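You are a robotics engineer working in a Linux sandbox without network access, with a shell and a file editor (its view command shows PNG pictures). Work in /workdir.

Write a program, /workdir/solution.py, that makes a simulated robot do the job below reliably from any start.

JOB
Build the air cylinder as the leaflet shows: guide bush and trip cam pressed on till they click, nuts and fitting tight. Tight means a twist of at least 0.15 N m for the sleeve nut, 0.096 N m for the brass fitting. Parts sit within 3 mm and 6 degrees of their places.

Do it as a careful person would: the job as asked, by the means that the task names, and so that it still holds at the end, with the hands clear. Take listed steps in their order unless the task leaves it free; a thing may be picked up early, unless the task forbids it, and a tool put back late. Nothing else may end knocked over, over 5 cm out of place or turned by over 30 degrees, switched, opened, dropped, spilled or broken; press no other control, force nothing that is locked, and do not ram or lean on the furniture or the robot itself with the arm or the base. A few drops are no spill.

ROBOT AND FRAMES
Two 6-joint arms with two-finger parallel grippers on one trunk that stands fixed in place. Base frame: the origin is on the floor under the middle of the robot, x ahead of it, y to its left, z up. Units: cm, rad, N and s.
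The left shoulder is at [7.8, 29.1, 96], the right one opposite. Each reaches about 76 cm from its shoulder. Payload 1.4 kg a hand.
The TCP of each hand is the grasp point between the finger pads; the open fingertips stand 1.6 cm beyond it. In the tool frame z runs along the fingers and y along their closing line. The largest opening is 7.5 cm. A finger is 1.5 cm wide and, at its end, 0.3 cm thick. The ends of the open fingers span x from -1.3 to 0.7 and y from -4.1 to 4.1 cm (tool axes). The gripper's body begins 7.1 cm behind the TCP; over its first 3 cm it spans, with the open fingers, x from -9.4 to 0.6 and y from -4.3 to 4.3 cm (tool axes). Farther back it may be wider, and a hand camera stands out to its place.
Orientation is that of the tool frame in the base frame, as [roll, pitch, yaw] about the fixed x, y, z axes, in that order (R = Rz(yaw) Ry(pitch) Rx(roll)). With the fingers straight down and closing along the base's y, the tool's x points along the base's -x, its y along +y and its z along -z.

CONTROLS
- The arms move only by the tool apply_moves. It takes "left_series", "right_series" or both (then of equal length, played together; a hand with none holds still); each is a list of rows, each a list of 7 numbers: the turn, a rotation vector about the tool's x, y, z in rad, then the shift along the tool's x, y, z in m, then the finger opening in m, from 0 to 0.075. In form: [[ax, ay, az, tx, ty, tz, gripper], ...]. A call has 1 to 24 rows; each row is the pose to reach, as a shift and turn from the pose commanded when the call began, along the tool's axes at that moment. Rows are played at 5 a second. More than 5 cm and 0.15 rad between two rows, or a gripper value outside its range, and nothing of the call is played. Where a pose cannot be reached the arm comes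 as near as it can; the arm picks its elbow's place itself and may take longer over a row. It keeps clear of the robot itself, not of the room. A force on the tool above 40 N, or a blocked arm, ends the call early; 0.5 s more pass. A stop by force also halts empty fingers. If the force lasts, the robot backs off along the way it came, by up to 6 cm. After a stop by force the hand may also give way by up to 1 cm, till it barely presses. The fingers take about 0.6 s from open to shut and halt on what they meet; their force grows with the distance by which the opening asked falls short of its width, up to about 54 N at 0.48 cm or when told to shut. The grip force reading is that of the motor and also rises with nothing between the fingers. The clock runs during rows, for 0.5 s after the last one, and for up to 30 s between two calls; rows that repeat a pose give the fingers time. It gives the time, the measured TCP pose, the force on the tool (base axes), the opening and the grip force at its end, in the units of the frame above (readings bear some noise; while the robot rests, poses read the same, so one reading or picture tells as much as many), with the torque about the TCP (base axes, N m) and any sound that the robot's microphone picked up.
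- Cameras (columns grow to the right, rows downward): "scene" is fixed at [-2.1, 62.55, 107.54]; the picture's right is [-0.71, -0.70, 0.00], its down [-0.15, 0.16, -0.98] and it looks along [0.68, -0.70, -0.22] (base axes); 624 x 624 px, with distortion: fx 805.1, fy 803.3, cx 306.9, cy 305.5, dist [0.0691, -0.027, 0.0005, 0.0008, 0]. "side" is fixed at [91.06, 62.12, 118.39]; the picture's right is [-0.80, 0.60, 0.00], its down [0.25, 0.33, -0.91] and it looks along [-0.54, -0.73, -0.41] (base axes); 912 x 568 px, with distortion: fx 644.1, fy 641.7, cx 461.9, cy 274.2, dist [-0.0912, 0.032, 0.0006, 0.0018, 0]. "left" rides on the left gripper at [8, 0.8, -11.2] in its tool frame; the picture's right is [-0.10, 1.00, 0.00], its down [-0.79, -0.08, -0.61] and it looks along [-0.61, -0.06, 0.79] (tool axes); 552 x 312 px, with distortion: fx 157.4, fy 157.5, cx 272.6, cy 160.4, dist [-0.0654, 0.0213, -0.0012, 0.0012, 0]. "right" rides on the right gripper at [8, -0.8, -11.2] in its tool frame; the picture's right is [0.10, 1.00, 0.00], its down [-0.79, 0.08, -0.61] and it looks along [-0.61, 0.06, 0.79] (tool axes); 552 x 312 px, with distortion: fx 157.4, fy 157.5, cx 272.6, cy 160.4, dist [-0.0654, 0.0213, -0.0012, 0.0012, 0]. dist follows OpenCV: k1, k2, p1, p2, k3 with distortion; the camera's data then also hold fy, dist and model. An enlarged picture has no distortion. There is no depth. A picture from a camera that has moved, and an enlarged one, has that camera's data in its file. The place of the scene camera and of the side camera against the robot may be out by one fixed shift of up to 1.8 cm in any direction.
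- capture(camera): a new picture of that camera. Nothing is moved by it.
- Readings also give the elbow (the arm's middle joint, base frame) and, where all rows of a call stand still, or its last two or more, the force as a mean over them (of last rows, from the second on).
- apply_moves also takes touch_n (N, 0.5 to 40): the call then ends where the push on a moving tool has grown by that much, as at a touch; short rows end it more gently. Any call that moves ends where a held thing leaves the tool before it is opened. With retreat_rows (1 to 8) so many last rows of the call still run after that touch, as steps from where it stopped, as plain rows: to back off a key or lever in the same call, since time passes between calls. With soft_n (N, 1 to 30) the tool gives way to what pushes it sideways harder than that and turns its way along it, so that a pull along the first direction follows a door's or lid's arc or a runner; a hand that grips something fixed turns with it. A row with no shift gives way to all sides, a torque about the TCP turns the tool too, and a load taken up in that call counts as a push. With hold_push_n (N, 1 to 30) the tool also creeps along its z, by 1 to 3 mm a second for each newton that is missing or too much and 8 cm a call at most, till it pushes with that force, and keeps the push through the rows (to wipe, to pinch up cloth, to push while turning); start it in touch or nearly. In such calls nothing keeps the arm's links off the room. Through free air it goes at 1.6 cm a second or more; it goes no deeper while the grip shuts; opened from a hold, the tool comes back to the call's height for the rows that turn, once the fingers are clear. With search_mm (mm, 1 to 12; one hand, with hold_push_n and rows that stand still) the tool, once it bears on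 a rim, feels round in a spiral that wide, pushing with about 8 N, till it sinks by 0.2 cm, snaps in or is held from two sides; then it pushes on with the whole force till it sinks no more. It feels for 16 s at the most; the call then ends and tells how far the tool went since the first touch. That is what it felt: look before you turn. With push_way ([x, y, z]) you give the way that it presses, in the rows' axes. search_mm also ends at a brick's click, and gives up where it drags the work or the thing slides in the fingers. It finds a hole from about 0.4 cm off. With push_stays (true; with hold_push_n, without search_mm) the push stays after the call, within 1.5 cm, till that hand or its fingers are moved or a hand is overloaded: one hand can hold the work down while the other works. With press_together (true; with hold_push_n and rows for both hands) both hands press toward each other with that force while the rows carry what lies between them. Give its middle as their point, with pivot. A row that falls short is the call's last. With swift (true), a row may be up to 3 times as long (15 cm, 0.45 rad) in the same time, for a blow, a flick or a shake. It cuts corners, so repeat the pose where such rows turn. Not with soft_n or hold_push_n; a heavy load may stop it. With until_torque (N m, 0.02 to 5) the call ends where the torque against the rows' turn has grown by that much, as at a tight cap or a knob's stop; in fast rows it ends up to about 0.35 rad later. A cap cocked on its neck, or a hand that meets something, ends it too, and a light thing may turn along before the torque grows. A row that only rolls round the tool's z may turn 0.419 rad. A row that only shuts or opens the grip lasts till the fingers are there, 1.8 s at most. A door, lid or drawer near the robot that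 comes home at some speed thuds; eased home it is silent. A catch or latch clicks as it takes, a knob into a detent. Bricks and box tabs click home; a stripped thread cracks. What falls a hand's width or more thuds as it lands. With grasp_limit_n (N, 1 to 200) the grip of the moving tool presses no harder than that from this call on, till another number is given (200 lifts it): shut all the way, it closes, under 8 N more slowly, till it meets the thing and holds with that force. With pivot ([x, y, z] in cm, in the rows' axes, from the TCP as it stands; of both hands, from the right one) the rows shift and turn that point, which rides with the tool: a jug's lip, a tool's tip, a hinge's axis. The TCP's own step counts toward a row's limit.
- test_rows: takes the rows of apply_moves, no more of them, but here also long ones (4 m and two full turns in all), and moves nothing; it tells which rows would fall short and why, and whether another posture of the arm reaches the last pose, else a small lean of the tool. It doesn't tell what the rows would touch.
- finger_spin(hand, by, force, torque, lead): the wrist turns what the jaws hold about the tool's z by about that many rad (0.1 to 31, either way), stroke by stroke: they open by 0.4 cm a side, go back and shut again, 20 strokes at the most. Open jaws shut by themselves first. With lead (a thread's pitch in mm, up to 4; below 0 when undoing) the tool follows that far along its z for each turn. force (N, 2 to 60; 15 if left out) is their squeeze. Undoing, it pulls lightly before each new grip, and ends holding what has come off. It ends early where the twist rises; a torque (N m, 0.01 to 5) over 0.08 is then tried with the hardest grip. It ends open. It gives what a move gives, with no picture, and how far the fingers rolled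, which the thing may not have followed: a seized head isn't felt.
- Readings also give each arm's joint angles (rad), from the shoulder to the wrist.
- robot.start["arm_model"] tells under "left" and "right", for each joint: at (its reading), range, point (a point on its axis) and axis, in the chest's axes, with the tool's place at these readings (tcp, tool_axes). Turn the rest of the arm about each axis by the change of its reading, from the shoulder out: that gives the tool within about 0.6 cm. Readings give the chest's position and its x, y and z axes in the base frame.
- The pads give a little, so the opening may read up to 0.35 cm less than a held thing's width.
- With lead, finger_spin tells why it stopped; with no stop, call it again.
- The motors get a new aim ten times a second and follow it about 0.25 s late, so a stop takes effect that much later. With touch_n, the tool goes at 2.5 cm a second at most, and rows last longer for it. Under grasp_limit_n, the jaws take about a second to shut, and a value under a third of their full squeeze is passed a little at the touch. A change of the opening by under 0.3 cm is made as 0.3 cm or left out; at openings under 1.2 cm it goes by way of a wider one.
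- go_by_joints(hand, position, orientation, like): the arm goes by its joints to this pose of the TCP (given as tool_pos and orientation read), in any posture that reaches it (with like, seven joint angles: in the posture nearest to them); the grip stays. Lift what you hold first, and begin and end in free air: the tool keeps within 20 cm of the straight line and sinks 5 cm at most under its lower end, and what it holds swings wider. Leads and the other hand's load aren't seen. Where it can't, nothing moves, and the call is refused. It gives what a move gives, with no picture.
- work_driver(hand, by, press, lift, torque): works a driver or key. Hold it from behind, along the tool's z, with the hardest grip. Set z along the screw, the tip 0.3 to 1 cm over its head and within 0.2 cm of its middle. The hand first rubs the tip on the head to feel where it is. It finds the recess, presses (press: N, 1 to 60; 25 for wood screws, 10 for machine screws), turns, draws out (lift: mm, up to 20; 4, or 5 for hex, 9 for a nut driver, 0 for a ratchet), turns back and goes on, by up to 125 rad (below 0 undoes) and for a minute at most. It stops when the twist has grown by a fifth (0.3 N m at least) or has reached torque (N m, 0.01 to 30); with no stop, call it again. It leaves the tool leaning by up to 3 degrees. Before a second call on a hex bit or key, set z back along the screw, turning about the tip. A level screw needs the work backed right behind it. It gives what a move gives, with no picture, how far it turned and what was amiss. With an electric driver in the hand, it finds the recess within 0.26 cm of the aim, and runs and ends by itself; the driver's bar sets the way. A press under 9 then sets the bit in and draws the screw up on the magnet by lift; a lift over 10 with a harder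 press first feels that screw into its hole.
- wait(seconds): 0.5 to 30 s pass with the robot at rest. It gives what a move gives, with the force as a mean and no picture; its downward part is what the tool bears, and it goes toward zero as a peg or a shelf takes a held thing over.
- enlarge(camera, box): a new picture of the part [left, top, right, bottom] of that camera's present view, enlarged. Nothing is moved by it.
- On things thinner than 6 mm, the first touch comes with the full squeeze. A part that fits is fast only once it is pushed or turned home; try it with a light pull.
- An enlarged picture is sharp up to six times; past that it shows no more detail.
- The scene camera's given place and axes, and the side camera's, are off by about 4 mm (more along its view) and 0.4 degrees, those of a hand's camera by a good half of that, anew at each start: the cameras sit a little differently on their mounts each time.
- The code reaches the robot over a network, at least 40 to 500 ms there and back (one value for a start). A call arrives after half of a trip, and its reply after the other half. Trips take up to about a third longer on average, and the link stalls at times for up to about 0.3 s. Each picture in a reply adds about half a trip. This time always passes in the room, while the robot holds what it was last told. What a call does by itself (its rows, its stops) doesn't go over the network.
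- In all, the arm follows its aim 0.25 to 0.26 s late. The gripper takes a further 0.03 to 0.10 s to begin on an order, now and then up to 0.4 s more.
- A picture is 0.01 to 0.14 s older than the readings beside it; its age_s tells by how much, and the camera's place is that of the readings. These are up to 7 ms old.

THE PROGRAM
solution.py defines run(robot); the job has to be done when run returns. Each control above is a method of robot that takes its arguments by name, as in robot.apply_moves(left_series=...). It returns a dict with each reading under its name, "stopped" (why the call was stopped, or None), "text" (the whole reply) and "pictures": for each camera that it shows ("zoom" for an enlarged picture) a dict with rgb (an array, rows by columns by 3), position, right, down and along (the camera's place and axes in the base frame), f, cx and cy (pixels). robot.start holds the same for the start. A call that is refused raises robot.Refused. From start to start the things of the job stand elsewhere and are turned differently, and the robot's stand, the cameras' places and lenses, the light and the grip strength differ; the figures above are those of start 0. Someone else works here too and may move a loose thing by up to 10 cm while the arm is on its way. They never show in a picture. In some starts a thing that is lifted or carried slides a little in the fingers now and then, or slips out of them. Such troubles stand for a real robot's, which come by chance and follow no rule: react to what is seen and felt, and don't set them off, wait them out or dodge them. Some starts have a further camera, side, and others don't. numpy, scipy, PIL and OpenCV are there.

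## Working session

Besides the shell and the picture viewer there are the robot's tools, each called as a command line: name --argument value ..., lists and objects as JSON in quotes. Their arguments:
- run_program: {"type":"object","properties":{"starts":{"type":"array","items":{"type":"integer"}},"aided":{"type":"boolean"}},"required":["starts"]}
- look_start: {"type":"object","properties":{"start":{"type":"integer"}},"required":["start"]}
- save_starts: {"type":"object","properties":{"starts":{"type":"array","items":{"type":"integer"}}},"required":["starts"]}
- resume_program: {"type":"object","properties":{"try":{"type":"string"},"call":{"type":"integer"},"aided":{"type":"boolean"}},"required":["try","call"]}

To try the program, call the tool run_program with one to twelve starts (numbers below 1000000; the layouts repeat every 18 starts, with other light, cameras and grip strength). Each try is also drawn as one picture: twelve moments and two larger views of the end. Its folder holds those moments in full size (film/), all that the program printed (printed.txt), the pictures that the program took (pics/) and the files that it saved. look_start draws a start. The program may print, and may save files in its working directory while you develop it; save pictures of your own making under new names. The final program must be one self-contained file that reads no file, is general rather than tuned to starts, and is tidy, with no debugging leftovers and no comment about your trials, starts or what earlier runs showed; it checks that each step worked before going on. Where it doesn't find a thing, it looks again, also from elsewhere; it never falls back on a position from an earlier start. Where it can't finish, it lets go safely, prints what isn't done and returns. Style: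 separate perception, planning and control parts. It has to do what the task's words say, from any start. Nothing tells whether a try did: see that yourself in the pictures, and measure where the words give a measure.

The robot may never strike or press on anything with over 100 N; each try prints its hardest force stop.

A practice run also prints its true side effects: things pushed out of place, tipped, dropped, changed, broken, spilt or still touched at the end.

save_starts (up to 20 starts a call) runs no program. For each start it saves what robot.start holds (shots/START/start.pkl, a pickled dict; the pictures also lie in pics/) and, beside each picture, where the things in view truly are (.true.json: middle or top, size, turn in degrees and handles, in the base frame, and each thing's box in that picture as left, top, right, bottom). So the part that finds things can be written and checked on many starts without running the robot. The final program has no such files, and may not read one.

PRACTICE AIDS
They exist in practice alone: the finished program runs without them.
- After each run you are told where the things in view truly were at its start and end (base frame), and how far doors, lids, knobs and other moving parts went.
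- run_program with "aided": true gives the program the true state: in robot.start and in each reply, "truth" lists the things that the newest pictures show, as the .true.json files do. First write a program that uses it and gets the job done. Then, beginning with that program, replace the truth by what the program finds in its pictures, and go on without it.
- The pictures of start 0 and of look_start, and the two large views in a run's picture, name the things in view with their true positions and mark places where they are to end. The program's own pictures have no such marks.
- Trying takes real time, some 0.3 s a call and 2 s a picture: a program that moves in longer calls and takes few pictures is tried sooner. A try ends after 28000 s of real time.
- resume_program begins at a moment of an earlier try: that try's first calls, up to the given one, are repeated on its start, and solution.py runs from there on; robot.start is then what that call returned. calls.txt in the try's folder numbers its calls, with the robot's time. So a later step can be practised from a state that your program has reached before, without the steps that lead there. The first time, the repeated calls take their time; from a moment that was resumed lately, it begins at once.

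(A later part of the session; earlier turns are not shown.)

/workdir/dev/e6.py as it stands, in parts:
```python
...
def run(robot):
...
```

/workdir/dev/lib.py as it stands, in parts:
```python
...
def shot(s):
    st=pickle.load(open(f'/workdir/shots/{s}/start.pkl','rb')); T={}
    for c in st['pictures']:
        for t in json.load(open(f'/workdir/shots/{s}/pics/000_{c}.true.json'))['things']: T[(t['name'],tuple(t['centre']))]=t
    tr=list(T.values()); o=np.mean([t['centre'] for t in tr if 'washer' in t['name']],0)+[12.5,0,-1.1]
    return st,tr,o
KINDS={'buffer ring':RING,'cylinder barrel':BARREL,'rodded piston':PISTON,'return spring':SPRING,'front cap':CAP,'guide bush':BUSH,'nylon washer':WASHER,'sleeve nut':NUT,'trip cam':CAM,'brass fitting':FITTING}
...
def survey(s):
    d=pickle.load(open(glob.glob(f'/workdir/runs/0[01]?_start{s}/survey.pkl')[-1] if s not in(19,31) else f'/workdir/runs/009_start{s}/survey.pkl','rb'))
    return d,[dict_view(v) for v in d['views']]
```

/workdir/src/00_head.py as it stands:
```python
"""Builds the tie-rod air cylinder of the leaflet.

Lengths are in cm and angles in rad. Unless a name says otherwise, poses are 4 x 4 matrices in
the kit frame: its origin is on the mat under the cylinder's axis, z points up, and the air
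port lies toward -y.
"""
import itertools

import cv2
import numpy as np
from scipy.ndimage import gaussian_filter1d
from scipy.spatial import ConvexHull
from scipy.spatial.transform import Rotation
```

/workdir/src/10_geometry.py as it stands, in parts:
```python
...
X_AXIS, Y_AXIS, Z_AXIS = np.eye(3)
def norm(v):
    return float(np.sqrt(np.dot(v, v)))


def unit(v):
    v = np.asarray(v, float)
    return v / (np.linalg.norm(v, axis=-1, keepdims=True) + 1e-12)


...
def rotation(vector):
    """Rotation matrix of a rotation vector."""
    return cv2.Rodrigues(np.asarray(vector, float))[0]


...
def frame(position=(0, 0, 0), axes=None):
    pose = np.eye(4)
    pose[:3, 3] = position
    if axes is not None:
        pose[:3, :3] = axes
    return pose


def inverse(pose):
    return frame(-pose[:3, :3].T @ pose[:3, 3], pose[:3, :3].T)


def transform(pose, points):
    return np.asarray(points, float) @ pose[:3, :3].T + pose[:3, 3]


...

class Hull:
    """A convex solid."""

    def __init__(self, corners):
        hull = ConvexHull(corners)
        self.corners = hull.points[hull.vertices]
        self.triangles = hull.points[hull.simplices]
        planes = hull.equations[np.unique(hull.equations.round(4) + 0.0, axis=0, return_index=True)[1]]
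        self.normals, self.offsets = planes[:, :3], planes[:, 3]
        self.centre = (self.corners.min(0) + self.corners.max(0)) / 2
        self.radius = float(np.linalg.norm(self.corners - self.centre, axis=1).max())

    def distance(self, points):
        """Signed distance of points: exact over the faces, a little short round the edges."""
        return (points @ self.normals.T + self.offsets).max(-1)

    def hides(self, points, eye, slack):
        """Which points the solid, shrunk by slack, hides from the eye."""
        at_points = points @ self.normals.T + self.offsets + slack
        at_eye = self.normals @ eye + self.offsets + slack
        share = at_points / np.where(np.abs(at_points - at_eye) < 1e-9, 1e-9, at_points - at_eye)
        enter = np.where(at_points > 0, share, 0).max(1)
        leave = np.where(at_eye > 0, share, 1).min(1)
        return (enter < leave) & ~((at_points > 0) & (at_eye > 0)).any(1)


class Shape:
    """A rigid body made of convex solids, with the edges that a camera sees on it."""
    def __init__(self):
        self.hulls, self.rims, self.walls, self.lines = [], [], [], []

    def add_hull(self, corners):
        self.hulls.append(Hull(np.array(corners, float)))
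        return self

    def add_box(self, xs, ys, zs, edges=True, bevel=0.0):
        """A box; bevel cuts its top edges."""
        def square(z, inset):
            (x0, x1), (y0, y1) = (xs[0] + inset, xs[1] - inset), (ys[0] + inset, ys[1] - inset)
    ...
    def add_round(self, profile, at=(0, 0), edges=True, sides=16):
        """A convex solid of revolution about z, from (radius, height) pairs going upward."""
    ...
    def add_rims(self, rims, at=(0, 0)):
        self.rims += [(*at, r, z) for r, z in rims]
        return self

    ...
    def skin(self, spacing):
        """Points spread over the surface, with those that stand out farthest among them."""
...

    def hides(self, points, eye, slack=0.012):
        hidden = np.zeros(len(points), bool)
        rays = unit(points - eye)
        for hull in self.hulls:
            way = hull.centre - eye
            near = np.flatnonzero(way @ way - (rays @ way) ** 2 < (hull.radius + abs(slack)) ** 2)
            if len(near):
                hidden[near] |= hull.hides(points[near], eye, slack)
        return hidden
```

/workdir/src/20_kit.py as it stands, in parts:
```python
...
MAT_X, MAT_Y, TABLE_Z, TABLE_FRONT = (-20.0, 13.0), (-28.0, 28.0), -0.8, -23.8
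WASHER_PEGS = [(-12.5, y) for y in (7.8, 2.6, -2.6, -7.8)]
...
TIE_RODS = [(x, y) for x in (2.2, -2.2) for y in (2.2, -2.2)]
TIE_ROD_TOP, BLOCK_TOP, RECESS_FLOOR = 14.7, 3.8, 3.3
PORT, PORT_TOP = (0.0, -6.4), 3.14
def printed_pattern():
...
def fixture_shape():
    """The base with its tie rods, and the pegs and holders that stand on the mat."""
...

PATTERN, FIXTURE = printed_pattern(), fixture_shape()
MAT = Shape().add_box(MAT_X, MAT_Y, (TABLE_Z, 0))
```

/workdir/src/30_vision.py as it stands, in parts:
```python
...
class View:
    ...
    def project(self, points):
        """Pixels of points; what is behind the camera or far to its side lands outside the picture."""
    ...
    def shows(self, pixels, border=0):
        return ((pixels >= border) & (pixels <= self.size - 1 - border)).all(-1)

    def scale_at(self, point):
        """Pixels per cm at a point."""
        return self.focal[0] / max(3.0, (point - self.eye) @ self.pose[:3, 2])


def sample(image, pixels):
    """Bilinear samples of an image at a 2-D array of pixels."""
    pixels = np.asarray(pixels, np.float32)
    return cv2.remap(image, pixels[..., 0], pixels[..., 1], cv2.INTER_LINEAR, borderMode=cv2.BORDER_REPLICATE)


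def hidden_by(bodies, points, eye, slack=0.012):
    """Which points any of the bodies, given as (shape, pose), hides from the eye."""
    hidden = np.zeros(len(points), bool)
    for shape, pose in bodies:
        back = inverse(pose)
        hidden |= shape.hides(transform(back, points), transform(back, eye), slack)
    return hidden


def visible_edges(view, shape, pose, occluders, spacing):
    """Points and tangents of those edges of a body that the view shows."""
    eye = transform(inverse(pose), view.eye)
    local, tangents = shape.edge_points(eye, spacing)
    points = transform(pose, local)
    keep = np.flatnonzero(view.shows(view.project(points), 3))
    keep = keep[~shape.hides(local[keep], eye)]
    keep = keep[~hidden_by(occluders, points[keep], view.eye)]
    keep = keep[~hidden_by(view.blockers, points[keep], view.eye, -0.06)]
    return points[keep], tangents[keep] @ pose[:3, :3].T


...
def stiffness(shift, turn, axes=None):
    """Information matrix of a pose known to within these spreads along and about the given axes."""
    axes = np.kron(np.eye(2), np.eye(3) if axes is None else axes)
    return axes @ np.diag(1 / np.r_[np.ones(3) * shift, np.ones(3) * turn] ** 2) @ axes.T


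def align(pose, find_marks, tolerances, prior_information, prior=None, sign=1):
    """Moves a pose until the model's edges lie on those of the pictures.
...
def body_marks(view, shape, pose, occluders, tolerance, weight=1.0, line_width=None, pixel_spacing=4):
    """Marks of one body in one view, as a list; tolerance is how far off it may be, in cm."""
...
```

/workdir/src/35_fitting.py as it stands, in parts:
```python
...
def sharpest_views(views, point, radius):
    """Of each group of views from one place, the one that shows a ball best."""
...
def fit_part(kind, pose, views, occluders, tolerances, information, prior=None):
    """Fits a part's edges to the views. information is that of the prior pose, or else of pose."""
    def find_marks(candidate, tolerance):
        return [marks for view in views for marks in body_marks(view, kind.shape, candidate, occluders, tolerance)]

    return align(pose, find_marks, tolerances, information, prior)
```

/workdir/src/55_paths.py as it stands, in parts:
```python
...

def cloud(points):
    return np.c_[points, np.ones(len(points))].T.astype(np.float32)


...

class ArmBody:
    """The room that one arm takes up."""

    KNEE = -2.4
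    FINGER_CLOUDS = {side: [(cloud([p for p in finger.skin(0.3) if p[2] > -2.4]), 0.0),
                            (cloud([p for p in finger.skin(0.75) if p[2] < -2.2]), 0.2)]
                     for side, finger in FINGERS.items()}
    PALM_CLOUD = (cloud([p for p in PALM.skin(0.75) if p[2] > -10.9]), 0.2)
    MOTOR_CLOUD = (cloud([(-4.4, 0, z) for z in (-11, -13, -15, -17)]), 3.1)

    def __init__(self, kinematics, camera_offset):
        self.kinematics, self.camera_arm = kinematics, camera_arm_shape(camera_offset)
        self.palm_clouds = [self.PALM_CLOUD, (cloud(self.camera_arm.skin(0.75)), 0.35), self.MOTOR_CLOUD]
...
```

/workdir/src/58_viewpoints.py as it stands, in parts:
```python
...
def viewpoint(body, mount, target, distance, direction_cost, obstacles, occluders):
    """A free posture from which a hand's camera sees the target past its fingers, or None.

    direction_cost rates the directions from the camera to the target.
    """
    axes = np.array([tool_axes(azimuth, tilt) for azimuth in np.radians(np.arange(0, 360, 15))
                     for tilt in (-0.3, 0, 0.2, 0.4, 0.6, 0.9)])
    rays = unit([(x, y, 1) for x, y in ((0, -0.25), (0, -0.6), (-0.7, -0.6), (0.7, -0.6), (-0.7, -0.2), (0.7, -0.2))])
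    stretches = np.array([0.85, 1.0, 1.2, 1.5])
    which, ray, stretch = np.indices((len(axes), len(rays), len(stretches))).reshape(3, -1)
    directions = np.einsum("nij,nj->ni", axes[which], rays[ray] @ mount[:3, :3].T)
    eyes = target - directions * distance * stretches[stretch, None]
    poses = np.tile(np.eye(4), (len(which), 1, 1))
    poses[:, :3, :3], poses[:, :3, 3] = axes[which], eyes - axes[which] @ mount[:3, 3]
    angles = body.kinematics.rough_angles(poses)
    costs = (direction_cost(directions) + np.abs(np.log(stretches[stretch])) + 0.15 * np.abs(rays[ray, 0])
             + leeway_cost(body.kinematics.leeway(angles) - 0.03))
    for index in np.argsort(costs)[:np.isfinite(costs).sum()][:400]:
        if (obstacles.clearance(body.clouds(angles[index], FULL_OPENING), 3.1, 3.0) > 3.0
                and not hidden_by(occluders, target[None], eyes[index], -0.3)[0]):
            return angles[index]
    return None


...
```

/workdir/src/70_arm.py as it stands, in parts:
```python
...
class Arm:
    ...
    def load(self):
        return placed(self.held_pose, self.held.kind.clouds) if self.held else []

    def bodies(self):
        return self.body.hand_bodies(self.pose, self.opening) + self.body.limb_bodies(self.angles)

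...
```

```bash
cd /workdir && python - <<'E'
import re
p='src/20_kit.py'; s=open(p).read()
s=s.replace('''PATTERN, FIXTURE = printed_pattern(), fixture_shape()
MAT = Shape().add_box(MAT_X, MAT_Y, (TABLE_Z, 0))
''','''def tray_shape():
    """The tray with its heap of cloths; the origin is at the middle of the wall that faces the mat."""
    tray = Shape().add_box((-22.6, 22.6), (0, 30), (TABLE_Z, 5.2), edges=False)
    tray.add_hull([(x, y, 5.2) for x in (-22, 22) for y in (2.5, 29)] + [(x, y, 15) for x in (-18, 18) for y in (10, 25)])
    tray.lines = [((-20, y, 5.2), (20, y, 5.2)) for y in (0, 30)] + [((x, 3, 5.2), (x, 27, 5.2)) for x in (-22.6, 22.6)]
    return tray


def leaflet_shape():
    """The leaflet on its stand; the origin is at the middle of its lower edge."""
    corners = [(0, -21, -0.5), (0, 21, -0.5), (14.5, 21, 25.7), (14.5, -21, 25.7)]
    leaflet = Shape().add_hull(corners + [(x, y, TABLE_Z) for x in (0, 17) for y in (-21, 21)])
    leaflet.lines = [(corners[i], corners[i - 1]) for i in range(4)]
    return leaflet


PATTERN, FIXTURE, TRAY, LEAFLET = printed_pattern(), fixture_shape(), tray_shape(), leaflet_shape()
MAT = Shape().add_box(MAT_X, MAT_Y, (TABLE_Z, 0))
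TABLE = Shape().add_box((TABLE_FRONT, 45), (-65, 68), (-4, TABLE_Z), edges=False)
SHIRTS = Shape().add_box((-22, 15), (-61, -30), (TABLE_Z, 3.6), edges=False)
TRUNK = Shape().add_box((-7, 16.3), (-43, 43), (79.4, 85.7)).add_box((-6, 5), (-5, 5), (85.7, 170), edges=False)
''')
open(p,'w').write(s)
E
cat > src/25_parts.py <<'E'


class Kind:
    """One sort of part, as it sits in the cylinder: z points up and the origin is at half its height.

    tint holds the ranges of its colour, as tint_of gives it. solids are profiles of (radius, height
    over the foot), and rims are further circles to be seen on it. band (low, high, width) is where
    it is gripped, with a force of squeeze. rests are the tilts from upright at which it lies still
    on a flat top. A reversible part fits either way up.
    """

    SPINS = np.radians(np.arange(0, 360, 15))

    def __init__(self, name, tint, solids, rims, band, rests, squeeze, reversible=False, plate=None):
        self.name, self.tint, self.rests = name, np.array(tint, np.float32), rests
        self.squeeze, self.reversible, self.round = squeeze, reversible, plate is None
        self.height = solids[-1][-1][1]
        half = self.height / 2
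        self.band, self.width = (band[0] - half, band[1] - half), band[2]
        self.spins = self.SPINS if self.round else self.SPINS[::6]
        self.shape = Shape().add_rims([(r, z - half) for r, z in rims])
        for profile in solids:
            self.shape.add_round([(r, z - half) for r, z in profile])
        if plate:
            self.shape.add_box((-self.width / 2, self.width / 2), (-self.width / 2, self.width / 2),
                               (-half, plate - half), bevel=0.1)
            for at in TIE_RODS:
                self.shape.add_rims([(0.41, plate - half), (0.35, -half)], at)
        self.corners = np.vstack([hull.corners for hull in self.shape.hulls])
        self.radius = float(np.linalg.norm(self.corners, axis=1).max())
        self.clouds = [(cloud(self.shape.skin(0.35)), 0.0)]

    def standing(self, x, y, foot):
        return frame((x, y, foot + self.height / 2))


UPRIGHT, FLAT, INVERTED = 0.0, np.pi / 2, np.pi
ANY, BRASS = (-9, 9), ((0.15, 0.75), (-9, -0.3), (-9, 9))
RING = Kind("buffer ring", ((0.74, 1.4), (-1.6, -0.3), ANY), [[(1.5, 0), (1.6, 0.1), (1.6, 0.9), (1.5, 1.0)]],
            [(0.75, 1.0), (0.75, 0)], (0.1, 0.9, 3.2), (UPRIGHT,), 8, reversible=True)
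BARREL = Kind("barrel", ((0.08, 0.33), (0.11, 0.28), (-0.45, 0.45)), [[(2.2, 0), (2.2, 8.4)]],
              [(1.97, 8.4), (1.97, 0)], (0.1, 8.3, 4.4), (UPRIGHT, FLAT), 15, reversible=True)
PISTON = Kind("piston", ((0.1, 0.44), (0.11, 0.26), ANY),
              [[(1.85, 0), (1.85, 0.3), (1.85, 0.9), (1.85, 1.2)], [(0.825, 1.2), (0.825, 1.7)],
               [(0.58, 1.7), (0.58, 12.22), (0.4, 12.4)]], [], (4.0, 12.2, 1.16), (UPRIGHT, FLAT + 0.115), 30)
SPRING = Kind("spring", ((0.6, 9), (-0.15, 0.3), ANY), [[(1.2, 0), (1.2, 5.9)]], [], (0.1, 5.8, 2.4),
              (UPRIGHT, FLAT), 10, reversible=True)
CAP = Kind("front cap", ((-0.5, 0.1), (0.45, 1.0), ANY), [[(1.3, 2.0), (1.3, 3.2)]], [(0.93, 3.2), (0.83, 0)],
           (0, 1.9, 5.8), (UPRIGHT, FLAT), 25, plate=2.0)
BUSH = Kind("guide bush", BRASS, [[(0.78, 0), (0.78, 1.0)], [(1.15, 1.0), (1.15, 1.9)]], [(0.65, 1.9), (0.65, 0)],
            (1.0, 1.9, 2.3), (UPRIGHT, FLAT, INVERTED), 20)
WASHER = Kind("washer", ((0.3, 0.45), (0.12, 0.24), (0.4, 9)), [[(0.8, 0), (0.8, 0.4)]], [(0.36, 0.4), (0.36, 0)],
              (0, 0.4, 1.6), (UPRIGHT,), 15, reversible=True)
NUT = Kind("sleeve nut", ((0.13, 0.46), (0.05, 0.28), (-9, -0.3)), [[(0.7, 0), (0.7, 1.8)], [(1.1, 1.8), (1.1, 3.0)]],
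           [(0.43, 0), (0.33, 3.0)], (1.8, 3.0, 2.2), (UPRIGHT, FLAT, INVERTED), 20)
CAM = Kind("trip cam", ((0.44, 0.66), (-9, -0.55), (-0.3, 9)), [[(1.2, 0), (1.2, 1.6), (0.7, 2.4)]], [(0.75, 0)],
           (0, 1.6, 2.4), (UPRIGHT, FLAT), 20)
FITTING = Kind("brass fitting", BRASS, [[(0.45, 0), (0.45, 0.7)], [(0.9, 0.7), (0.9, 2.3)], [(0.75, 2.3), (0.75, 3.0)],
                                        [(0.7, 3.0), (0.7, 3.3)]], [], (0.7, 2.3, 1.8), (UPRIGHT, FLAT, INVERTED), 20)
E
python - <<'E'
p='/workdir/src/55_paths.py'; s=open(p).read()
a=s.index('def cloud(points)'); b=s.index('class ArmBody')
blk=s[a:b]; s=s[:a]+s[b:]; s=s.replace('    KNEE = -2.4\n','')
open(p,'w').write(s)
p='/workdir/src/10_geometry.py'; s=open(p).read()
blk=blk.replace('def cloud(points):\n','def cloud(points):\n    """Points as columns of four numbers, for fast tests against planes."""\n')
s=s.replace('class Hull:',blk+'class Hull:')
s=s.replace('''    def hides(self, points, eye, slack=0.012):
        hidden''','''    def distance(self, points):
        return np.min([hull.distance(points) for hull in self.hulls], 0)

    def hides(self, points, eye, slack=0.012):
        hidden''')
open(p,'w').write(s)
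E
cat > src/37_finding.py <<'E'


def mat_colour(views):
    """The logarithm of the mat's colour in views of one camera, or None where they show little of it."""
    xs, ys = np.meshgrid(np.arange(*MAT_X) + 0.5, np.arange(*MAT_Y) + 0.5)
    points, colours = np.c_[xs.ravel(), ys.ravel(), np.zeros(xs.size)], []
    for view in views:
        pixels = view.project(points)
        colours.append(sample(view.rgb, pixels[None])[0][view.shows(pixels)].astype(float))
    colours = np.log(np.vstack(colours) + 6)
    colours = colours[(colours[:, 1] - colours[:, 0] > 0.15) & (colours[:, 1] - colours[:, 2] > -0.02)]
    return np.median(colours, 0) if len(colours) > 20 else None


def tint_of(colours, reference):
    """Redness, blueness and brightness of colours against a reference."""
    red, green, blue = np.moveaxis(np.log(colours.astype(np.float32) + 6) - reference.astype(np.float32), -1, 0)
    return np.stack([red - green, blue - green, green], -1)


class ColourVolume:
    """For a grid of places over the table: how well the views agree that they have a part's colour."""

    STEP = 0.45

    def __init__(self, views, low, high, solids):
        self.low, self.shape = np.array(low, float), np.ceil(np.subtract(high, low) / self.STEP).astype(int)
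        points = self.low + np.indices(self.shape).reshape(3, -1).T * self.STEP
        self.open = np.ones(len(points), bool)
        self.points, self.groups = points, []
        self.fill(solids)
        references = {camera: mat_colour([view for view in views if view.camera == camera])
                      for camera in {view.camera for view in views}}
        for eye in {tuple(view.eye) for view in views if references[view.camera] is not None}:
            group = sorted((view for view in views if tuple(view.eye) == eye), key=lambda view: view.focal[0])
            colours, seen = np.zeros((len(points), 3), np.uint8), np.zeros(len(points), bool)
            for view in group:
                pixels = view.project(points)
                shown = np.flatnonzero(view.shows(pixels))
                column, row = (pixels[shown] + 0.5).astype(int).T
                colours[shown], seen[shown] = cv2.blur(view.rgb, (3, 3))[row, column] if view.focal[0] > 300 else view.rgb[row, column], True
            self.groups.append((group[0], tint_of(colours, references[group[0].camera]), seen))

    def fill(self, bodies, margin=0.15):
        """Rules out the places within bodies."""
        for shape, pose in bodies:
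            for hull in shape.hulls:
                corners = transform(pose, hull.corners)
                first = np.clip((corners.min(0) - margin - self.low) // self.STEP, 0, self.shape).astype(int)
                last = np.clip((corners.max(0) + margin - self.low) // self.STEP + 1, 0, self.shape).astype(int)
                near = np.arange(len(self.open)).reshape(self.shape)[tuple(map(slice, first, last))].ravel()
                self.open[near[hull.distance(transform(inverse(pose), self.points[near])) < margin]] = False

    def agreement(self, kind, occluders):
        matches = np.array([seen & ((tints >= kind.tint[:, 0]) & (tints <= kind.tint[:, 1])).all(1)
                            for _, tints, seen in self.groups])
        likely = np.flatnonzero(self.open & (matches.sum(0) >= 2))
        clear = np.array([seen[likely] & ~hidden_by([*view.blockers, *occluders], self.points[likely], view.eye)
                          for view, _, seen in self.groups])
        agreement = np.zeros(len(self.points), np.float32)
        agreement[likely] = ((matches[:, likely] & clear).sum(0) / (clear.sum(0) + 0.6)) ** 2
        return agreement.reshape(self.shape)

    def look_up(self, values, points):
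        cells = ((points - self.low) / self.STEP + 0.5).astype(np.int32)
        inside = ((cells >= 0) & (cells < self.shape)).all(-1)
        return np.where(inside, values.take(cells @ np.array(values.strides, np.int32) // values.itemsize, mode="clip"), 0)


def floor_under(points):
    """Height of the table, the mat or the base plate under points."""
    x, y = points[..., 0], points[..., 1]
    on_mat = (x > MAT_X[0]) & (x < MAT_X[1]) & (np.abs(y) < MAT_Y[1])
    return np.where((np.abs(x) < PLATE[0]) & (np.abs(y) < PLATE[1]), PLATE[2], np.where(on_mat, 0, TABLE_Z))


def propose_poses(kind, volume, agreement, random, most):
    """Poses on the table in which a part would fill a patch of its colour, the best first."""
    extent = np.abs(kind.corners).max(0) + 1.2
    probes = random.uniform(-extent, extent, (6000, 3))
    depth = kind.shape.distance(probes)
    core, shell = probes[depth < -0.1][:50], probes[(depth > 0.5) & (depth < 1.1)][:50]
    feet = kind.corners[::1 + len(kind.corners) // 40]

    def rate(places, axes):
        lowest = places[:, None] + np.einsum("nij,kj->nki", axes, feet)
        places = places + Z_AXIS * (floor_under(lowest) - lowest[..., 2]).max(1)[:, None]
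        inner, outer = (volume.look_up(agreement, places[:, None] + probe @ axes.transpose(0, 2, 1)).mean(1)
                        for probe in (core, shell))
        return places, inner - outer

    if not agreement.any():
        return []
    weights, count = agreement.ravel().astype(float) ** 2, 6000
    tilts = np.where(random.random(count) < 0.7, random.choice(kind.rests, count), np.arccos(random.uniform(-1, 1, count)))
    axes = Rotation.from_euler("ZYZ", np.c_[random.uniform(0, 7, count), tilts, random.uniform(0, 7, count)]).as_matrix()
    places = (volume.points[random.choice(len(weights), count, p=weights / weights.sum())]
              - np.einsum("nij,nj->ni", axes, core[random.integers(len(core), size=count)]))
    places, scores = rate(places, axes)
    best = distinct(kind, places, axes, scores, 4 * most)
    places, axes, scores = places[best], axes[best], scores[best]
    for spread in (0.5, 0.35, 0.25, 0.15):
        tries = 12
        turns = random.normal(size=(len(places) * tries, 3)) * spread * [0.3, 0.3, 1] / max(kind.radius, 2.5)
        new_axes = Rotation.from_rotvec(turns).as_matrix() @ axes.repeat(tries, 0)
        new_places, new_scores = rate(places.repeat(tries, 0) + random.normal(size=turns.shape) * spread, new_axes)
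        pick = new_scores.reshape(-1, tries).argmax(1) + np.arange(len(places)) * tries
        better = new_scores[pick] > scores
        places[better], axes[better], scores[better] = new_places[pick][better], new_axes[pick][better], new_scores[pick][better]
    return [(frame(places[i], axes[i]), scores[i]) for i in distinct(kind, places, axes, scores, most)]


def distinct(kind, places, axes, scores, most):
    """Indices of the best poses, leaving out those much like a better one."""
    chosen, scores = [], scores.copy()
    while len(chosen) < most and scores.max() > 0:
        best = int(np.argmax(scores))
        chosen.append(best)
        near = np.linalg.norm(places - places[best], axis=1) < 0.7 + 0.3 * kind.radius
        likeness = axes[:, :, 2] @ axes[best, :, 2]
        scores[near] *= 0.93
        scores[near & ((np.abs(likeness) if kind.reversible else likeness) > np.cos(min(0.55, 1.5 / kind.radius)))] = 0
    return chosen
E
sed -i 's/^TIE_ROD_TOP, BLOCK_TOP, RECESS_FLOOR = 14.7, 3.8, 3.3/PLATE, TIE_ROD_TOP, BLOCK_TOP, RECESS_FLOOR = (4.7, 9.1, 1.42), 14.7, 3.8, 3.3/' src/20_kit.py
cat > /tmp/f.py <<'E'
exec(open('dev/lib.py').read())
R=pickle.load(open('dev/truthfit.pkl','rb'))
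def job(s):
    d,V=survey(s); st,tr,o=shot(s%18); t0=time.time(); out=[]
    room=[(FIXTURE,np.eye(4)),(TRAY,frame((3,32.6,0))),(SHIRTS,np.eye(4)),(TRUNK,frame(-o)),(LEAFLET,frame((18,1,0)))]
    vol=ColourVolume(V,(-26,-33,-0.55),(30,38,13),room+[(MAT,np.eye(4))]); out.append('vol %.1f'%(time.time()-t0)); rng=np.random.default_rng(0)
    for n,k in KINDS.items():
        t0=time.time(); a=vol.agreement(k,room[1:]); t1=time.time(); P=propose_poses(k,vol,a,rng,40 if k in(NUT,WASHER) else 14); t2=time.time(); ranks=[]
        for r in R[s]:
            if r[0]!=n: continue
            ok=[i for i,(p,sc) in enumerate(P) if norm(p[:3,3]-r[1][:3,3])<0.5+.1*k.radius and (abs if k.reversible else float)(p[:3,2]@r[1][:3,2])>np.cos(min(.5,1.2/k.radius))]
            ranks.append('%d:%.2f'%(ok[0],P[ok[0]][1]) if ok else 'XXX')
        out.append(f'{n.split()[-1]} {" ".join(ranks)} ({t1-t0:.1f},{t2-t1:.1f})' if s==18 else f'{n.split()[-1]} {" ".join(ranks)}')
    print(s,' | '.join(out),flush=True)
import multiprocessing as mp
with mp.Pool(2) as p: p.map(job,range(18,36))
E
export OMP_NUM_THREADS=1 OPENBLAS_NUM_THREADS=1; python /tmp/f.py | sort
```

```text
18 vol 3.2 | ring 0:0.76 (0.1,0.1) | barrel 0:0.64 (0.5,0.1) | piston XXX (5.3,0.1) | spring 0:0.53 (0.2,0.1) | cap 0:0.62 (0.3,0.1) | bush XXX (0.2,0.1) | washer XXX XXX XXX XXX (1.7,0.2) | nut 1:0.60 0:0.64 6:0.58 3:0.58 (0.9,0.2) | cam 4:0.66 (0.1,0.1) | fitting 3:0.73 (0.2,0.1)
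19 vol 2.7 | ring 0:0.59 | barrel 0:0.60 | piston 7:0.41 | spring 0:0.54 | cap 0:0.52 | bush 10:0.63 | washer XXX XXX XXX XXX | nut 1:0.66 10:0.49 2:0.61 0:0.68 | cam 0:0.71 | fitting 6:0.55
20 vol 2.5 | ring 0:0.71 | barrel 0:0.53 | piston XXX | spring 0:0.63 | cap 0:0.69 | bush 13:0.61 | washer XXX XXX XXX XXX | nut 7:0.56 0:0.61 2:0.55 9:0.50 | cam 1:0.71 | fitting 3:0.72
21 vol 3.1 | ring 0:0.67 | barrel 0:0.56 | piston 6:0.40 | spring 1:0.59 | cap 0:0.68 | bush XXX | washer XXX XXX XXX XXX | nut 1:0.63 2:0.62 7:0.57 5:0.60 | cam 3:0.83 | fitting 2:0.73
22 vol 2.7 | ring 0:0.73 | barrel 0:0.61 | piston XXX | spring 0:0.59 | cap 3:0.54 | bush XXX | washer XXX XXX XXX XXX | nut 4:0.57 1:0.65 3:0.58 0:0.68 | cam 1:0.76 | fitting 6:0.72
23 vol 2.5 | ring 0:0.68 | barrel 0:0.55 | piston 7:0.39 | spring 0:0.57 | cap 1:0.61 | bush 9:0.48 | washer XXX XXX XXX XXX | nut 8:0.41 1:0.58 XXX 2:0.60 | cam 0:0.64 | fitting 10:0.52
24 vol 2.4 | ring 0:0.74 | barrel 1:0.62 | piston XXX | spring 0:0.45 | cap 0:0.70 | bush XXX | washer XXX XXX XXX XXX | nut 10:0.53 16:0.46 2:0.60 XXX | cam 0:0.74 | fitting 2:0.70
25 vol 2.4 | ring 0:0.74 | barrel 3:0.40 | piston XXX | spring 0:0.61 | cap 0:0.66 | bush XXX | washer XXX XXX XXX XXX | nut 6:0.48 25:0.52 4:0.51 1:0.59 | cam 9:0.74 | fitting XXX
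26 vol 2.6 | ring 0:0.74 | barrel 0:0.58 | piston XXX | spring 0:0.58 | cap 0:0.59 | bush 8:0.65 | washer XXX XXX XXX XXX | nut 3:0.55 8:0.53 4:0.61 XXX | cam 0:0.75 | fitting 4:0.65
27 vol 2.6 | ring 0:0.79 | barrel 0:0.62 | piston 12:0.38 | spring 0:0.53 | cap 0:0.67 | bush XXX | washer XXX XXX XXX XXX | nut 2:0.68 XXX 1:0.70 0:0.71 | cam 0:0.76 | fitting 3:0.74
28 vol 2.5 | ring 0:0.46 | barrel 0:0.52 | piston XXX | spring 0:0.55 | cap 0:0.64 | bush XXX | washer XXX XXX XXX XXX | nut 0:0.68 5:0.55 2:0.58 3:0.56 | cam 0:0.69 | fitting 4:0.59
29 vol 2.4 | ring 0:0.67 | barrel 0:0.54 | piston XXX | spring 0:0.62 | cap 0:0.65 | bush 11:0.63 | washer XXX XXX XXX XXX | nut 1:0.60 17:0.53 0:0.65 6:0.53 | cam 0:0.73 | fitting 4:0.64
30 vol 2.2 | ring 0:0.68 | barrel 0:0.51 | piston 11:0.34 | spring 0:0.59 | cap 0:0.59 | bush 12:0.59 | washer XXX XXX XXX XXX | nut 5:0.52 6:0.59 3:0.54 1:0.58 | cam 0:0.70 | fitting 2:0.64
31 vol 2.5 | ring 0:0.73 | barrel 0:0.65 | piston 10:0.39 | spring 0:0.53 | cap 0:0.74 | bush 4:0.66 | washer XXX XXX XXX XXX | nut 4:0.56 2:0.62 1:0.66 0:0.67 | cam 0:0.77 | fitting XXX
32 vol 2.4 | ring 0:0.59 | barrel XXX | piston 2:0.48 | spring 0:0.67 | cap 0:0.68 | bush 6:0.70 | washer XXX XXX XXX XXX | nut 5:0.58 16:0.41 4:0.54 0:0.73 | cam 0:0.77 | fitting XXX
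33 vol 2.7 | ring 0:0.69 | barrel 1:0.41 | piston XXX | spring 0:0.68 | cap 0:0.69 | bush 6:0.55 | washer XXX XXX XXX XXX | nut 3:0.54 25:0.60 0:0.68 4:0.54 | cam 0:0.77 | fitting 7:0.62
34 vol 2.3 | ring 0:0.64 | barrel 0:0.58 | piston 2:0.49 | spring 0:0.64 | cap 0:0.71 | bush XXX | washer XXX XXX XXX XXX | nut 1:0.64 0:0.65 9:0.54 3:0.58 | cam 0:0.56 | fitting 3:0.63
35 vol 2.3 | ring 0:0.71 | barrel 0:0.54 | piston 5:0.43 | spring 0:0.63 | cap 0:0.71 | bush XXX | washer XXX XXX XXX XXX | nut 3:0.57 9:0.48 1:0.61 0:0.68 | cam 0:0.81 | fitting 2:0.76
```

```bash
cd /workdir && python - <<'E'
p='/workdir/src/10_geometry.py'; s=open(p).read()
s=s.replace('''        self.hulls, self.rims, self.walls, self.lines = [], [], [], []

    def add_hull(self, corners):
        self.hulls.append(Hull(np.array(corners, float)))
        return self
''','''        self.hulls, self.rims, self.walls, self.lines = [], [], [], []
        self.balls = np.zeros((0, 4))

    def add_hull(self, corners):
        hull = Hull(np.array(corners, float))
        self.hulls.append(hull)
        self.balls = np.vstack([self.balls, [*hull.centre, hull.radius]])
        return self
''')
a=s.index('    def hides(self, points, eye, slack=0.012):')
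s=s[:a]+'''    def hulls_between(self, eye, centre, radius):
        """The solids that may stand between the eye and a ball."""
        ways, line = self.balls[:, :3] - eye, centre - eye
        gaps = ways - np.clip(ways @ line / (line @ line + 1e-9), 0, 1)[:, None] * line
        return [self.hulls[i] for i in np.flatnonzero((gaps * gaps).sum(1) < (self.balls[:, 3] + radius) ** 2)]


def hidden_by(bodies, points, eye, slack=0.012):
    """Which points any of the bodies, given as (shape, pose) and shrunk by slack, hides from the eye."""
    hidden = np.zeros(len(points), bool)
    if not len(points):
        return hidden
    low, high = points.min(0), points.max(0)
    centre, radius = (low + high) / 2, norm(high - low) / 2 + abs(slack)
    for shape, pose in bodies:
        axes, origin = pose[:3, :3], pose[:3, 3]
        own_eye = (eye - origin) @ axes
        hulls = shape.hulls_between(own_eye, (centre - origin) @ axes, radius)
        if hulls:
            own = (points - origin) @ axes
            rays = unit(own - own_eye)
            for hull in hulls:
                way = hull.centre - own_eye
                near = np.flatnonzero((way @ way - (rays @ way) ** 2 < (hull.radius + abs(slack)) ** 2) & ~hidden)
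                if len(near):
                    hidden[near] = hull.hides(own[near], own_eye, slack)
    return hidden
'''
s=s.replace('''        at_points = points @ self.normals.T + self.offsets + slack
        at_eye = self.normals @ eye + self.offsets + slack
        share = at_points / np.where(np.abs(at_points - at_eye) < 1e-9, 1e-9, at_points - at_eye)
        enter = np.where(at_points > 0, share, 0).max(1)
        leave = np.where(at_eye > 0, share, 1).min(1)
        return (enter < leave) & ~((at_points > 0) & (at_eye > 0)).any(1)
''','''        at_eye = self.normals @ eye + self.offsets + slack
        nearness = -(self.normals / np.where(np.abs(at_eye) < 1e-9, 1e-9, at_eye)[:, None]) @ (points - eye).T
        return nearness[at_eye > 0].min(0, initial=np.inf) > nearness[at_eye <= 0].max(0, initial=1.0)
''')
open(p,'w').write(s)
p='/workdir/src/30_vision.py'; s=open(p).read()
a=s.index('def hidden_by('); b=s.index('def visible_edges')
s=s[:a]+s[b:]
s=s.replace('''    keep = keep[~shape.hides(local[keep], eye)]
    keep = keep[~hidden_by(occluders, points[keep], view.eye)]
''','''    keep = keep[~hidden_by([(shape, pose), *occluders], points[keep], view.eye)]
''')
open(p,'w').write(s)
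E
cat > /tmp/t.py <<'E'
exec(open('dev/lib.py').read())
R=pickle.load(open('dev/truthfit.pkl','rb'))
d,V=survey(18)
import cProfile,pstats
def f():
  for r in R[18]:
    k=KINDS[r[0]]; vs=sharpest_views(V,r[1][:3,3],k.radius); t=time.time()
    for i in range(5): f=fit_part(k,r[1],vs,[(FIXTURE,np.eye(4))]+[(KINDS[q[0]].shape,q[1]) for q in R[18] if q is not r],(0.2,0.12,0.07),stiffness(.5,.2))
    print(r[0],len(vs),'%.3f %.3f %.0f %.3f'%(f.share,r[2],f.expected,(time.time()-t)/5))
cProfile.run('f()','/tmp/p'); pstats.Stats('/tmp/p').sort_stats('cumtime').print_stats(16)
E
export OMP_NUM_THREADS=1 OPENBLAS_NUM_THREADS=1; python /tmp/t.py | cut -c1-150
```

```text
buffer ring 6 0.610 0.610 688 0.070
cylinder barrel 7 0.368 0.369 1071 0.087
rodded piston 8 0.554 0.551 1151 0.127
return spring 8 0.495 0.496 522 0.089
front cap 8 0.519 0.519 2178 0.152
nylon washer 6 0.737 0.737 230 0.059
nylon washer 6 0.732 0.732 234 0.060
nylon washer 6 0.735 0.735 232 0.060
nylon washer 6 0.735 0.735 237 0.060
guide bush 6 0.627 0.606 299 0.068
sleeve nut 7 0.567 0.567 511 0.084
sleeve nut 6 0.534 0.533 477 0.070
sleeve nut 8 0.518 0.518 590 0.094
sleeve nut 5 0.517 0.517 444 0.060
trip cam 6 0.614 0.615 480 0.069
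brass fitting 6 0.563 0.563 568 0.079
Thu Dec 24 13:55:33 2026    /tmp/p

         2545393 function calls in 6.476 seconds

   Ordered by: cumulative time
   List reduced from 203 to 16 due to restriction <16>

   ncalls  tottime  percall  cumtime  percall filename:lineno(function)
        1    0.000    0.000    6.476    6.476 {built-in method builtins.exec}
        1    0.000    0.000    6.476    6.476 <string>:1(<module>)
        1    0.002    0.002    6.476    6.476 /tmp/t.py:5(f)
       80    0.001    0.000    6.419    0.080 /workdir/src/35_fitting.py:20(fit_part)
       80    0.158    0.002    6.418    0.080 /workdir/src/30_vision.py:133(align)
      240    0.005    0.000    5.867    0.024 /workdir/src/35_fitting.py:22(find_marks)
     1575    0.032    0.000    5.863    0.004 /workdir/src/30_vision.py:164(body_marks)
     1575    0.082    0.000    3.719    0.002 /workdir/src/30_vision.py:64(visible_edges)
     3150    0.479    0.000    2.431    0.001 /workdir/src/10_geometry.py:215(hidden_by)
     1575    0.364    0.000    1.883    0.001 /workdir/src/30_vision.py:84(__init__)
    40335    0.825    0.000    1.530    0.000 /workdir/src/10_geometry.py:208(hulls_between)
     1575    0.360    0.000    0.982    0.001 /workdir/src/10_geometry.py:172(edge_points)
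     9994    0.290    0.000    0.526    0.000 /workdir/src/30_vision.py:28(project)
    99320    0.489    0.000    0.489    0.000 {method 'reduce' of 'numpy.ufunc' objects}
```

```bash
cd /workdir && sed -i 's/^import itertools/import copy\nimport itertools/' src/00_head.py && cat > src/35_fitting.py <<'E'


# =============================================================================================
# Perception: the parts
# =============================================================================================

def views_of(views, point, radius, occluders):
    """Of each group of views from one place the one that shows a ball best, the sharpest first.

    Their blockers are all the bodies that may hide some of the ball.
    """
    best = {}
    for view in views:
        scale, pixel = view.scale_at(point), view.project(point)
        margin = min(pixel.min(), (view.size - 1 - pixel).min()) / scale
        merit = scale * np.clip(0.5 + 0.5 * margin / radius, 0, 1) ** 2
        if margin > -0.3 * radius and merit > best.get(tuple(view.eye), (0, None))[0]:
            best[tuple(view.eye)] = merit, copy.copy(view)
    for _, view in best.values():
        view.blockers = [(shape, pose) for shape, pose in [*view.blockers, *occluders]
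                         if shape.hulls_between(*transform(inverse(pose), [view.eye, point]), radius + 1)]
    return [view for _, view in sorted(best.values(), key=lambda entry: -entry[0])]


def fit_part(kind, pose, views, tolerances, information, prior=None, pixel_spacing=4):
    """Fits a part's edges to the views. information is that of the prior pose, or else of pose."""
    def find_marks(candidate, tolerance):
        return [marks for view in views
                for marks in body_marks(view, kind.shape, candidate, [], tolerance, pixel_spacing=pixel_spacing)]

    return align(pose, find_marks, tolerances, information, prior)
E
python - <<'E'
p='/workdir/src/37_finding.py'; s=open(p).read()
a=s.index('def propose_poses'); 
s=s[:a]+'''class PartFinder:
    """Finds loose parts: by their colour where they may be, and by their edges how they lie."""

    def __init__(self, views, low, high, bodies):
        self.views, self.bodies, self.random = views, list(bodies), np.random.default_rng(0)
        self.volume = ColourVolume(views, low, high, bodies)

    def take(self, kind, pose):
        """Sets a part down as known."""
        self.bodies.append((kind.shape, pose))
        self.volume.fill(self.bodies[-1:], 0.35)

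    def find(self, kind, places=3):
        """The best fit of a part at so many of the likeliest places, with its merit; or None."""
        agreement, found = self.volume.agreement(kind, self.bodies), []
        if not agreement.any():
            return None
        proposals = self.propose(kind, agreement)
        top = proposals[0][1] if proposals else 0
        for _ in range(places):
            if not proposals or proposals[0][1] < 0.6 * top:
                break
            centre = proposals[0][0][:3, 3]
            near = [norm(pose[:3, 3] - centre) < 0.6 + 0.6 * kind.radius for pose, _ in proposals]
            found.append(self.confirm(kind, agreement, [pose for (pose, _), ok in zip(proposals, near) if ok]))
            proposals = [proposal for proposal, ok in zip(proposals, near) if not ok]
        return max(found, key=lambda entry: entry[1], default=None)

    def filling(self, kind, agreement, places, axes):
        """How much more of its colour there is within a part than round it, for many poses."""
        inner, outer = (self.volume.look_up(agreement, places[:, None] + probes @ axes.transpose(0, 2, 1)).mean(1)
                        for probes in (kind.core, kind.shell))
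        return inner - outer

    def propose(self, kind, agreement):
        """Poses on the table in which a part would fill a patch of its colour, with their scores."""
        random, feet = self.random, kind.corners[::1 + len(kind.corners) // 40]

        def rate(places, axes):
            lowest = places[:, None] + feet @ axes.transpose(0, 2, 1)
            places = places + Z_AXIS * (floor_under(lowest) - lowest[..., 2]).max(1)[:, None]
            return places, self.filling(kind, agreement, places, axes)

        weights, count, tries = agreement.ravel().astype(float) ** 2, int(4000 * kind.radius), 12
        tilts = np.where(random.random(count) < 0.6, random.choice(kind.rests, count), np.arccos(random.uniform(-1, 1, count)))
        axes = Rotation.from_euler("ZYZ", np.c_[random.uniform(0, 7, count), tilts, random.uniform(0, 7, count)]).as_matrix()
        places, scores = rate(self.volume.points[random.choice(len(weights), count, p=weights / weights.sum())]
                              - np.einsum("nij,nj->ni", axes, random.choice(kind.core, count)), axes)
        best = distinct(kind, places, axes, scores, 150)
        places, axes, scores = places[best], axes[best], scores[best]
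        for spread in (0.5, 0.5, 0.35, 0.25, 0.15) if best else ():
            turns = random.normal(size=(len(places) * tries, 3)) * spread * (0.6 / kind.radius if kind.radius > 3 else 0)
            new_axes = Rotation.from_rotvec(turns).as_matrix() @ axes.repeat(tries, 0)
            new_places, new_scores = rate(places.repeat(tries, 0) + random.normal(size=turns.shape) * spread, new_axes)
            pick = new_scores.reshape(-1, tries).argmax(1) + np.arange(len(places)) * tries
            better = new_scores[pick] > scores
            for old, new in ((places, new_places), (axes, new_axes), (scores, new_scores)):
                old[better] = new[pick][better]
        return [(frame(places[i], axes[i]), scores[i]) for i in distinct(kind, places, axes, scores, 120)]

    def confirm(self, kind, agreement, poses):
        """The best fit that starts from any of these poses, which lie close together."""
        def merit(fit):
            filling = self.filling(kind, agreement, fit.pose[None, :3, 3], fit.pose[None, :3, :3])[0]
            return fit.share * min(1, fit.expected / 60) * np.clip(filling / 0.45, 0, 1) ** 0.5

        views = views_of(self.views, poses[0][:3, 3], kind.radius, self.bodies)
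        if kind.radius < 3:
            poses = poses[:8] + [frame(poses[0][:3, 3], rotation(Z_AXIS * azimuth) @ rotation(Y_AXIS * rest))
                                 for rest in kind.rests for azimuth in (kind.SPINS[::3] if rest == FLAT else [0])]
        else:
            poses = poses[:6] + [pose @ frame(axes=rotation(X_AXIS * np.pi)) for pose in poses[:2] if not kind.reversible]
        loose = stiffness(0.6, 0.35)
        fits = sorted((fit_part(kind, pose, views[:5], (0.7, 0.45, 0.25), loose, pixel_spacing=6) for pose in poses), key=merit)
        fits = [fit_part(kind, fit.pose, views, (0.3, 0.2, 0.12, 0.07), loose) for fit in fits[-3:]]
        return max(((fit, merit(fit)) for fit in fits), key=lambda entry: entry[1])


def distinct(kind, places, axes, scores, most):
    """Indices of the best poses, leaving out those much like a better one."""
    chosen, scores = [], scores.copy()
    while len(chosen) < most and scores.max(initial=0) > 0:
        best = int(np.argmax(scores))
        chosen.append(best)
        near = np.linalg.norm(places - places[best], axis=1) < 0.7 + 0.3 * kind.radius
        likeness = axes[:, :, 2] @ axes[best, :, 2]
        scores[near] *= 0.97
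        scores[near & ((np.abs(likeness) if kind.reversible else likeness) > np.cos(min(0.55, 1.5 / kind.radius)))] = 0
    return chosen
'''
open(p,'w').write(s)
p='/workdir/src/25_parts.py'; s=open(p).read()
s=s.replace('''        self.clouds = [(cloud(self.shape.skin(0.35)), 0.0)]
''','''        self.clouds = [(cloud(self.shape.skin(0.35)), 0.0)]
        probes = np.random.default_rng(0).uniform(-1, 1, (6000, 3)) * (np.abs(self.corners).max(0) + 1.2)
        depth = self.shape.distance(probes)
        self.core, self.shell = probes[depth < -0.1][:60], probes[(depth > 0.5) & (depth < 1.1)][:60]
''')
s=s.replace('((0.1, 0.44), (0.11, 0.26), ANY)','((0.08, 0.44), (0.11, 0.26), (-0.7, 9))')
open(p,'w').write(s)
E
cat > dev/findtest.py <<'E'
exec(open('dev/lib.py').read())
R=pickle.load(open('dev/truthfit.pkl','rb'))
def job(s):
    d,V=survey(s); st,tr,o=shot(s%18); T0=time.time(); out=[]
    if len(sys.argv)>1 and sys.argv[1]=='noside': V=[v for v in V if v.camera!='side']
    room=[(FIXTURE,np.eye(4)),(TRAY,frame((3,32.6,0))),(SHIRTS,np.eye(4)),(TRUNK,frame(-o)),(LEAFLET,frame((18,1,0))),(MAT,np.eye(4))]
    F=PartFinder(V,(-25.5,-33,-0.55),(32,38,13),room)
    for at in WASHER_PEGS: F.take(WASHER,WASHER.standing(*at,.9))
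    for k in (RING,SPRING,CAP,CAM,FITTING,BUSH,NUT,NUT,NUT,NUT,BARREL,PISTON):
        t0=time.time(); r=F.find(k); 
        if r is None: out.append(k.name+' NONE'); continue
        f,m=r; p=f.pose; F.take(k,p)
        ok=[1 for r in R[s] if KINDS[r[0]] is k and norm(p[:3,3]-r[1][:3,3])<0.2 and (abs if k.reversible else float)(p[:3,2]@r[1][:3,2])>np.cos(.1)]
        out.append(f'{k.name.split()[-1][:4]} {m:.2f}'+('' if ok else f' XXX{p[:3,3].round(1)}{p[:3,2].round(1)}')+(f' ({time.time()-t0:.1f})' if s==18 else ''))
    print(s,'%.0fs'%(time.time()-T0),' '.join(out),flush=True)
import multiprocessing as mp
with mp.Pool(2) as p: p.map(job,[int(a) for a in sys.argv[2:]] or range(18,36))
E
export OMP_NUM_THREADS=1 OPENBLAS_NUM_THREADS=1; python dev/findtest.py | sort
```

```text
18 37s ring 0.61 (0.9) spri 0.52 (1.0) cap 0.53 (1.8) cam 0.62 (1.2) fitt 0.57 (2.6) bush 0.62 (1.3) nut 0.53 (4.0) nut 0.57 (4.0) nut 0.52 (3.2) nut 0.52 (2.2) barr 0.39 (2.0) pist 0.27 XXX[ 16.7 -10.5   0.2][-0.1  1.  -0.1] (9.6)
19 52s ring 0.69 spri 0.54 cap 0.54 cam 0.66 fitt 0.51 bush 0.65 nut 0.61 nut 0.59 nut 0.58 nut 0.54 barr 0.45 pist 0.16 XXX[-3.5  4.3  3.1][-0.3  0.9 -0.4]
20 41s ring 0.64 spri 0.47 cap 0.27 XXX[-5.1 15.2  1.7][-0.   0.3  1. ] cam 0.80 fitt 0.53 bush 0.73 nut 0.60 nut 0.60 nut 0.59 nut 0.56 barr 0.38 pist 0.27 XXX[17.3 -4.8  0.2][ 0.1  1.  -0.2]
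21 44s ring 0.63 spri 0.50 cap 0.60 cam 0.82 fitt 0.60 bush 0.73 nut 0.63 nut 0.60 nut 0.59 nut 0.58 barr 0.44 pist 0.24 XXX[ 18.2 -11.4   1.2][-0.1  1.  -0.1]
22 44s ring 0.63 spri 0.49 cap 0.59 cam 0.74 fitt 0.52 bush 0.54 nut 0.59 nut 0.57 nut 0.55 nut 0.54 barr 0.43 pist 0.24 XXX[18.2 -8.1  0.9][ 0.1  1.  -0.1]
23 48s ring 0.64 spri 0.56 XXX[-17.4  27.5   2.8][ 0. -0.  1.] cap 0.60 cam 0.83 fitt 0.57 bush 0.62 nut 0.59 nut 0.59 nut 0.56 nut 0.53 barr 0.48 pist 0.25 XXX[17.2 -8.8  0.2][-0.1  1.  -0.1]
24 39s ring 0.62 spri 0.45 cap 0.55 cam 0.76 fitt 0.50 bush 0.58 nut 0.57 nut 0.56 nut 0.52 nut 0.47 barr 0.46 pist 0.19 XXX[-4.5 -5.4  2.3][ 0.1 -1.  -0.2]
25 46s ring 0.63 spri 0.64 cap 0.58 cam 0.78 fitt 0.57 bush 0.66 nut 0.60 nut 0.57 nut 0.56 nut 0.54 barr 0.42 pist 0.19 XXX[ 17.4 -13.6   1.3][-0.1 -0.9 -0.3]
26 41s ring 0.58 spri 0.44 cap 0.23 cam 0.76 fitt 0.52 bush 0.64 nut 0.56 nut 0.53 nut 0.51 nut 0.47 barr 0.40 pist 0.25 XXX[ 17.4 -15.8   0.6][ 0. -1. -0.]
27 41s ring 0.62 spri 0.48 cap 0.59 cam 0.76 fitt 0.52 bush 0.62 nut 0.56 nut 0.57 nut 0.56 nut 0.55 barr 0.47 pist 0.23 XXX[16.9 10.4  0.5][-0.1 -1.  -0. ]
28 51s ring 0.57 spri 0.56 XXX[-19.1  21.5   2.8][-0. -0.  1.] cap 0.59 cam 0.78 fitt 0.61 bush 0.70 nut 0.62 nut 0.60 nut 0.57 nut 0.55 barr 0.44 pist 0.25 XXX[17.5 20.3  0.5][-0.1 -1.  -0.1]
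29 39s ring 0.57 spri 0.50 XXX[-17.6  19.8   2.7][0. 0. 1.] cap 0.52 cam 0.79 fitt 0.42 XXX[  3.1 -18.3   0.7][-0.9 -0.5  0. ] bush 0.65 nut 0.58 nut 0.55 nut 0.55 nut 0.54 barr 0.39 pist 0.13 XXX[-25.1  33.2   5.6][-0. -0.  1.]
30 38s ring 0.62 spri 0.49 cap 0.54 cam 0.59 fitt 0.52 bush 0.62 nut 0.55 nut 0.53 nut 0.53 nut 0.51 barr 0.46 pist 0.15 XXX[-3.8  2.   2. ][-0.1  1.  -0.2]
31 38s ring 0.63 spri 0.57 cap 0.55 cam 0.78 fitt 0.57 bush 0.60 nut 0.57 nut 0.60 nut 0.54 nut 0.54 barr 0.44 pist 0.26 XXX[19.2 16.2  3.9][0.4 0.8 0.4]
32 41s ring 0.63 spri 0.57 cap 0.57 cam 0.77 fitt 0.58 bush 0.63 nut 0.59 nut 0.52 nut 0.51 nut 0.50 barr 0.47 pist 0.20 XXX[18.2 -6.3  0.2][ 0.1  1.  -0.1]
33 47s ring 0.61 spri 0.52 cap 0.50 cam 0.77 fitt 0.53 bush 0.51 nut 0.56 nut 0.55 nut 0.55 nut 0.54 barr 0.44 pist 0.18 XXX[-2.1 -5.4  2.5][-0.4 -0.8 -0.5]
34 38s ring 0.67 spri 0.54 cap 0.56 cam 0.78 fitt 0.57 bush 0.60 nut 0.58 nut 0.61 nut 0.55 nut 0.55 barr 0.45 pist 0.26 XXX[17.9 -0.9  0.8][-0.   1.  -0.1]
35 41s ring 0.62 spri 0.48 cap 0.59 cam 0.79 fitt 0.53 bush 0.69 nut 0.61 nut 0.60 nut 0.57 nut 0.53 barr 0.44 pist 0.57
```

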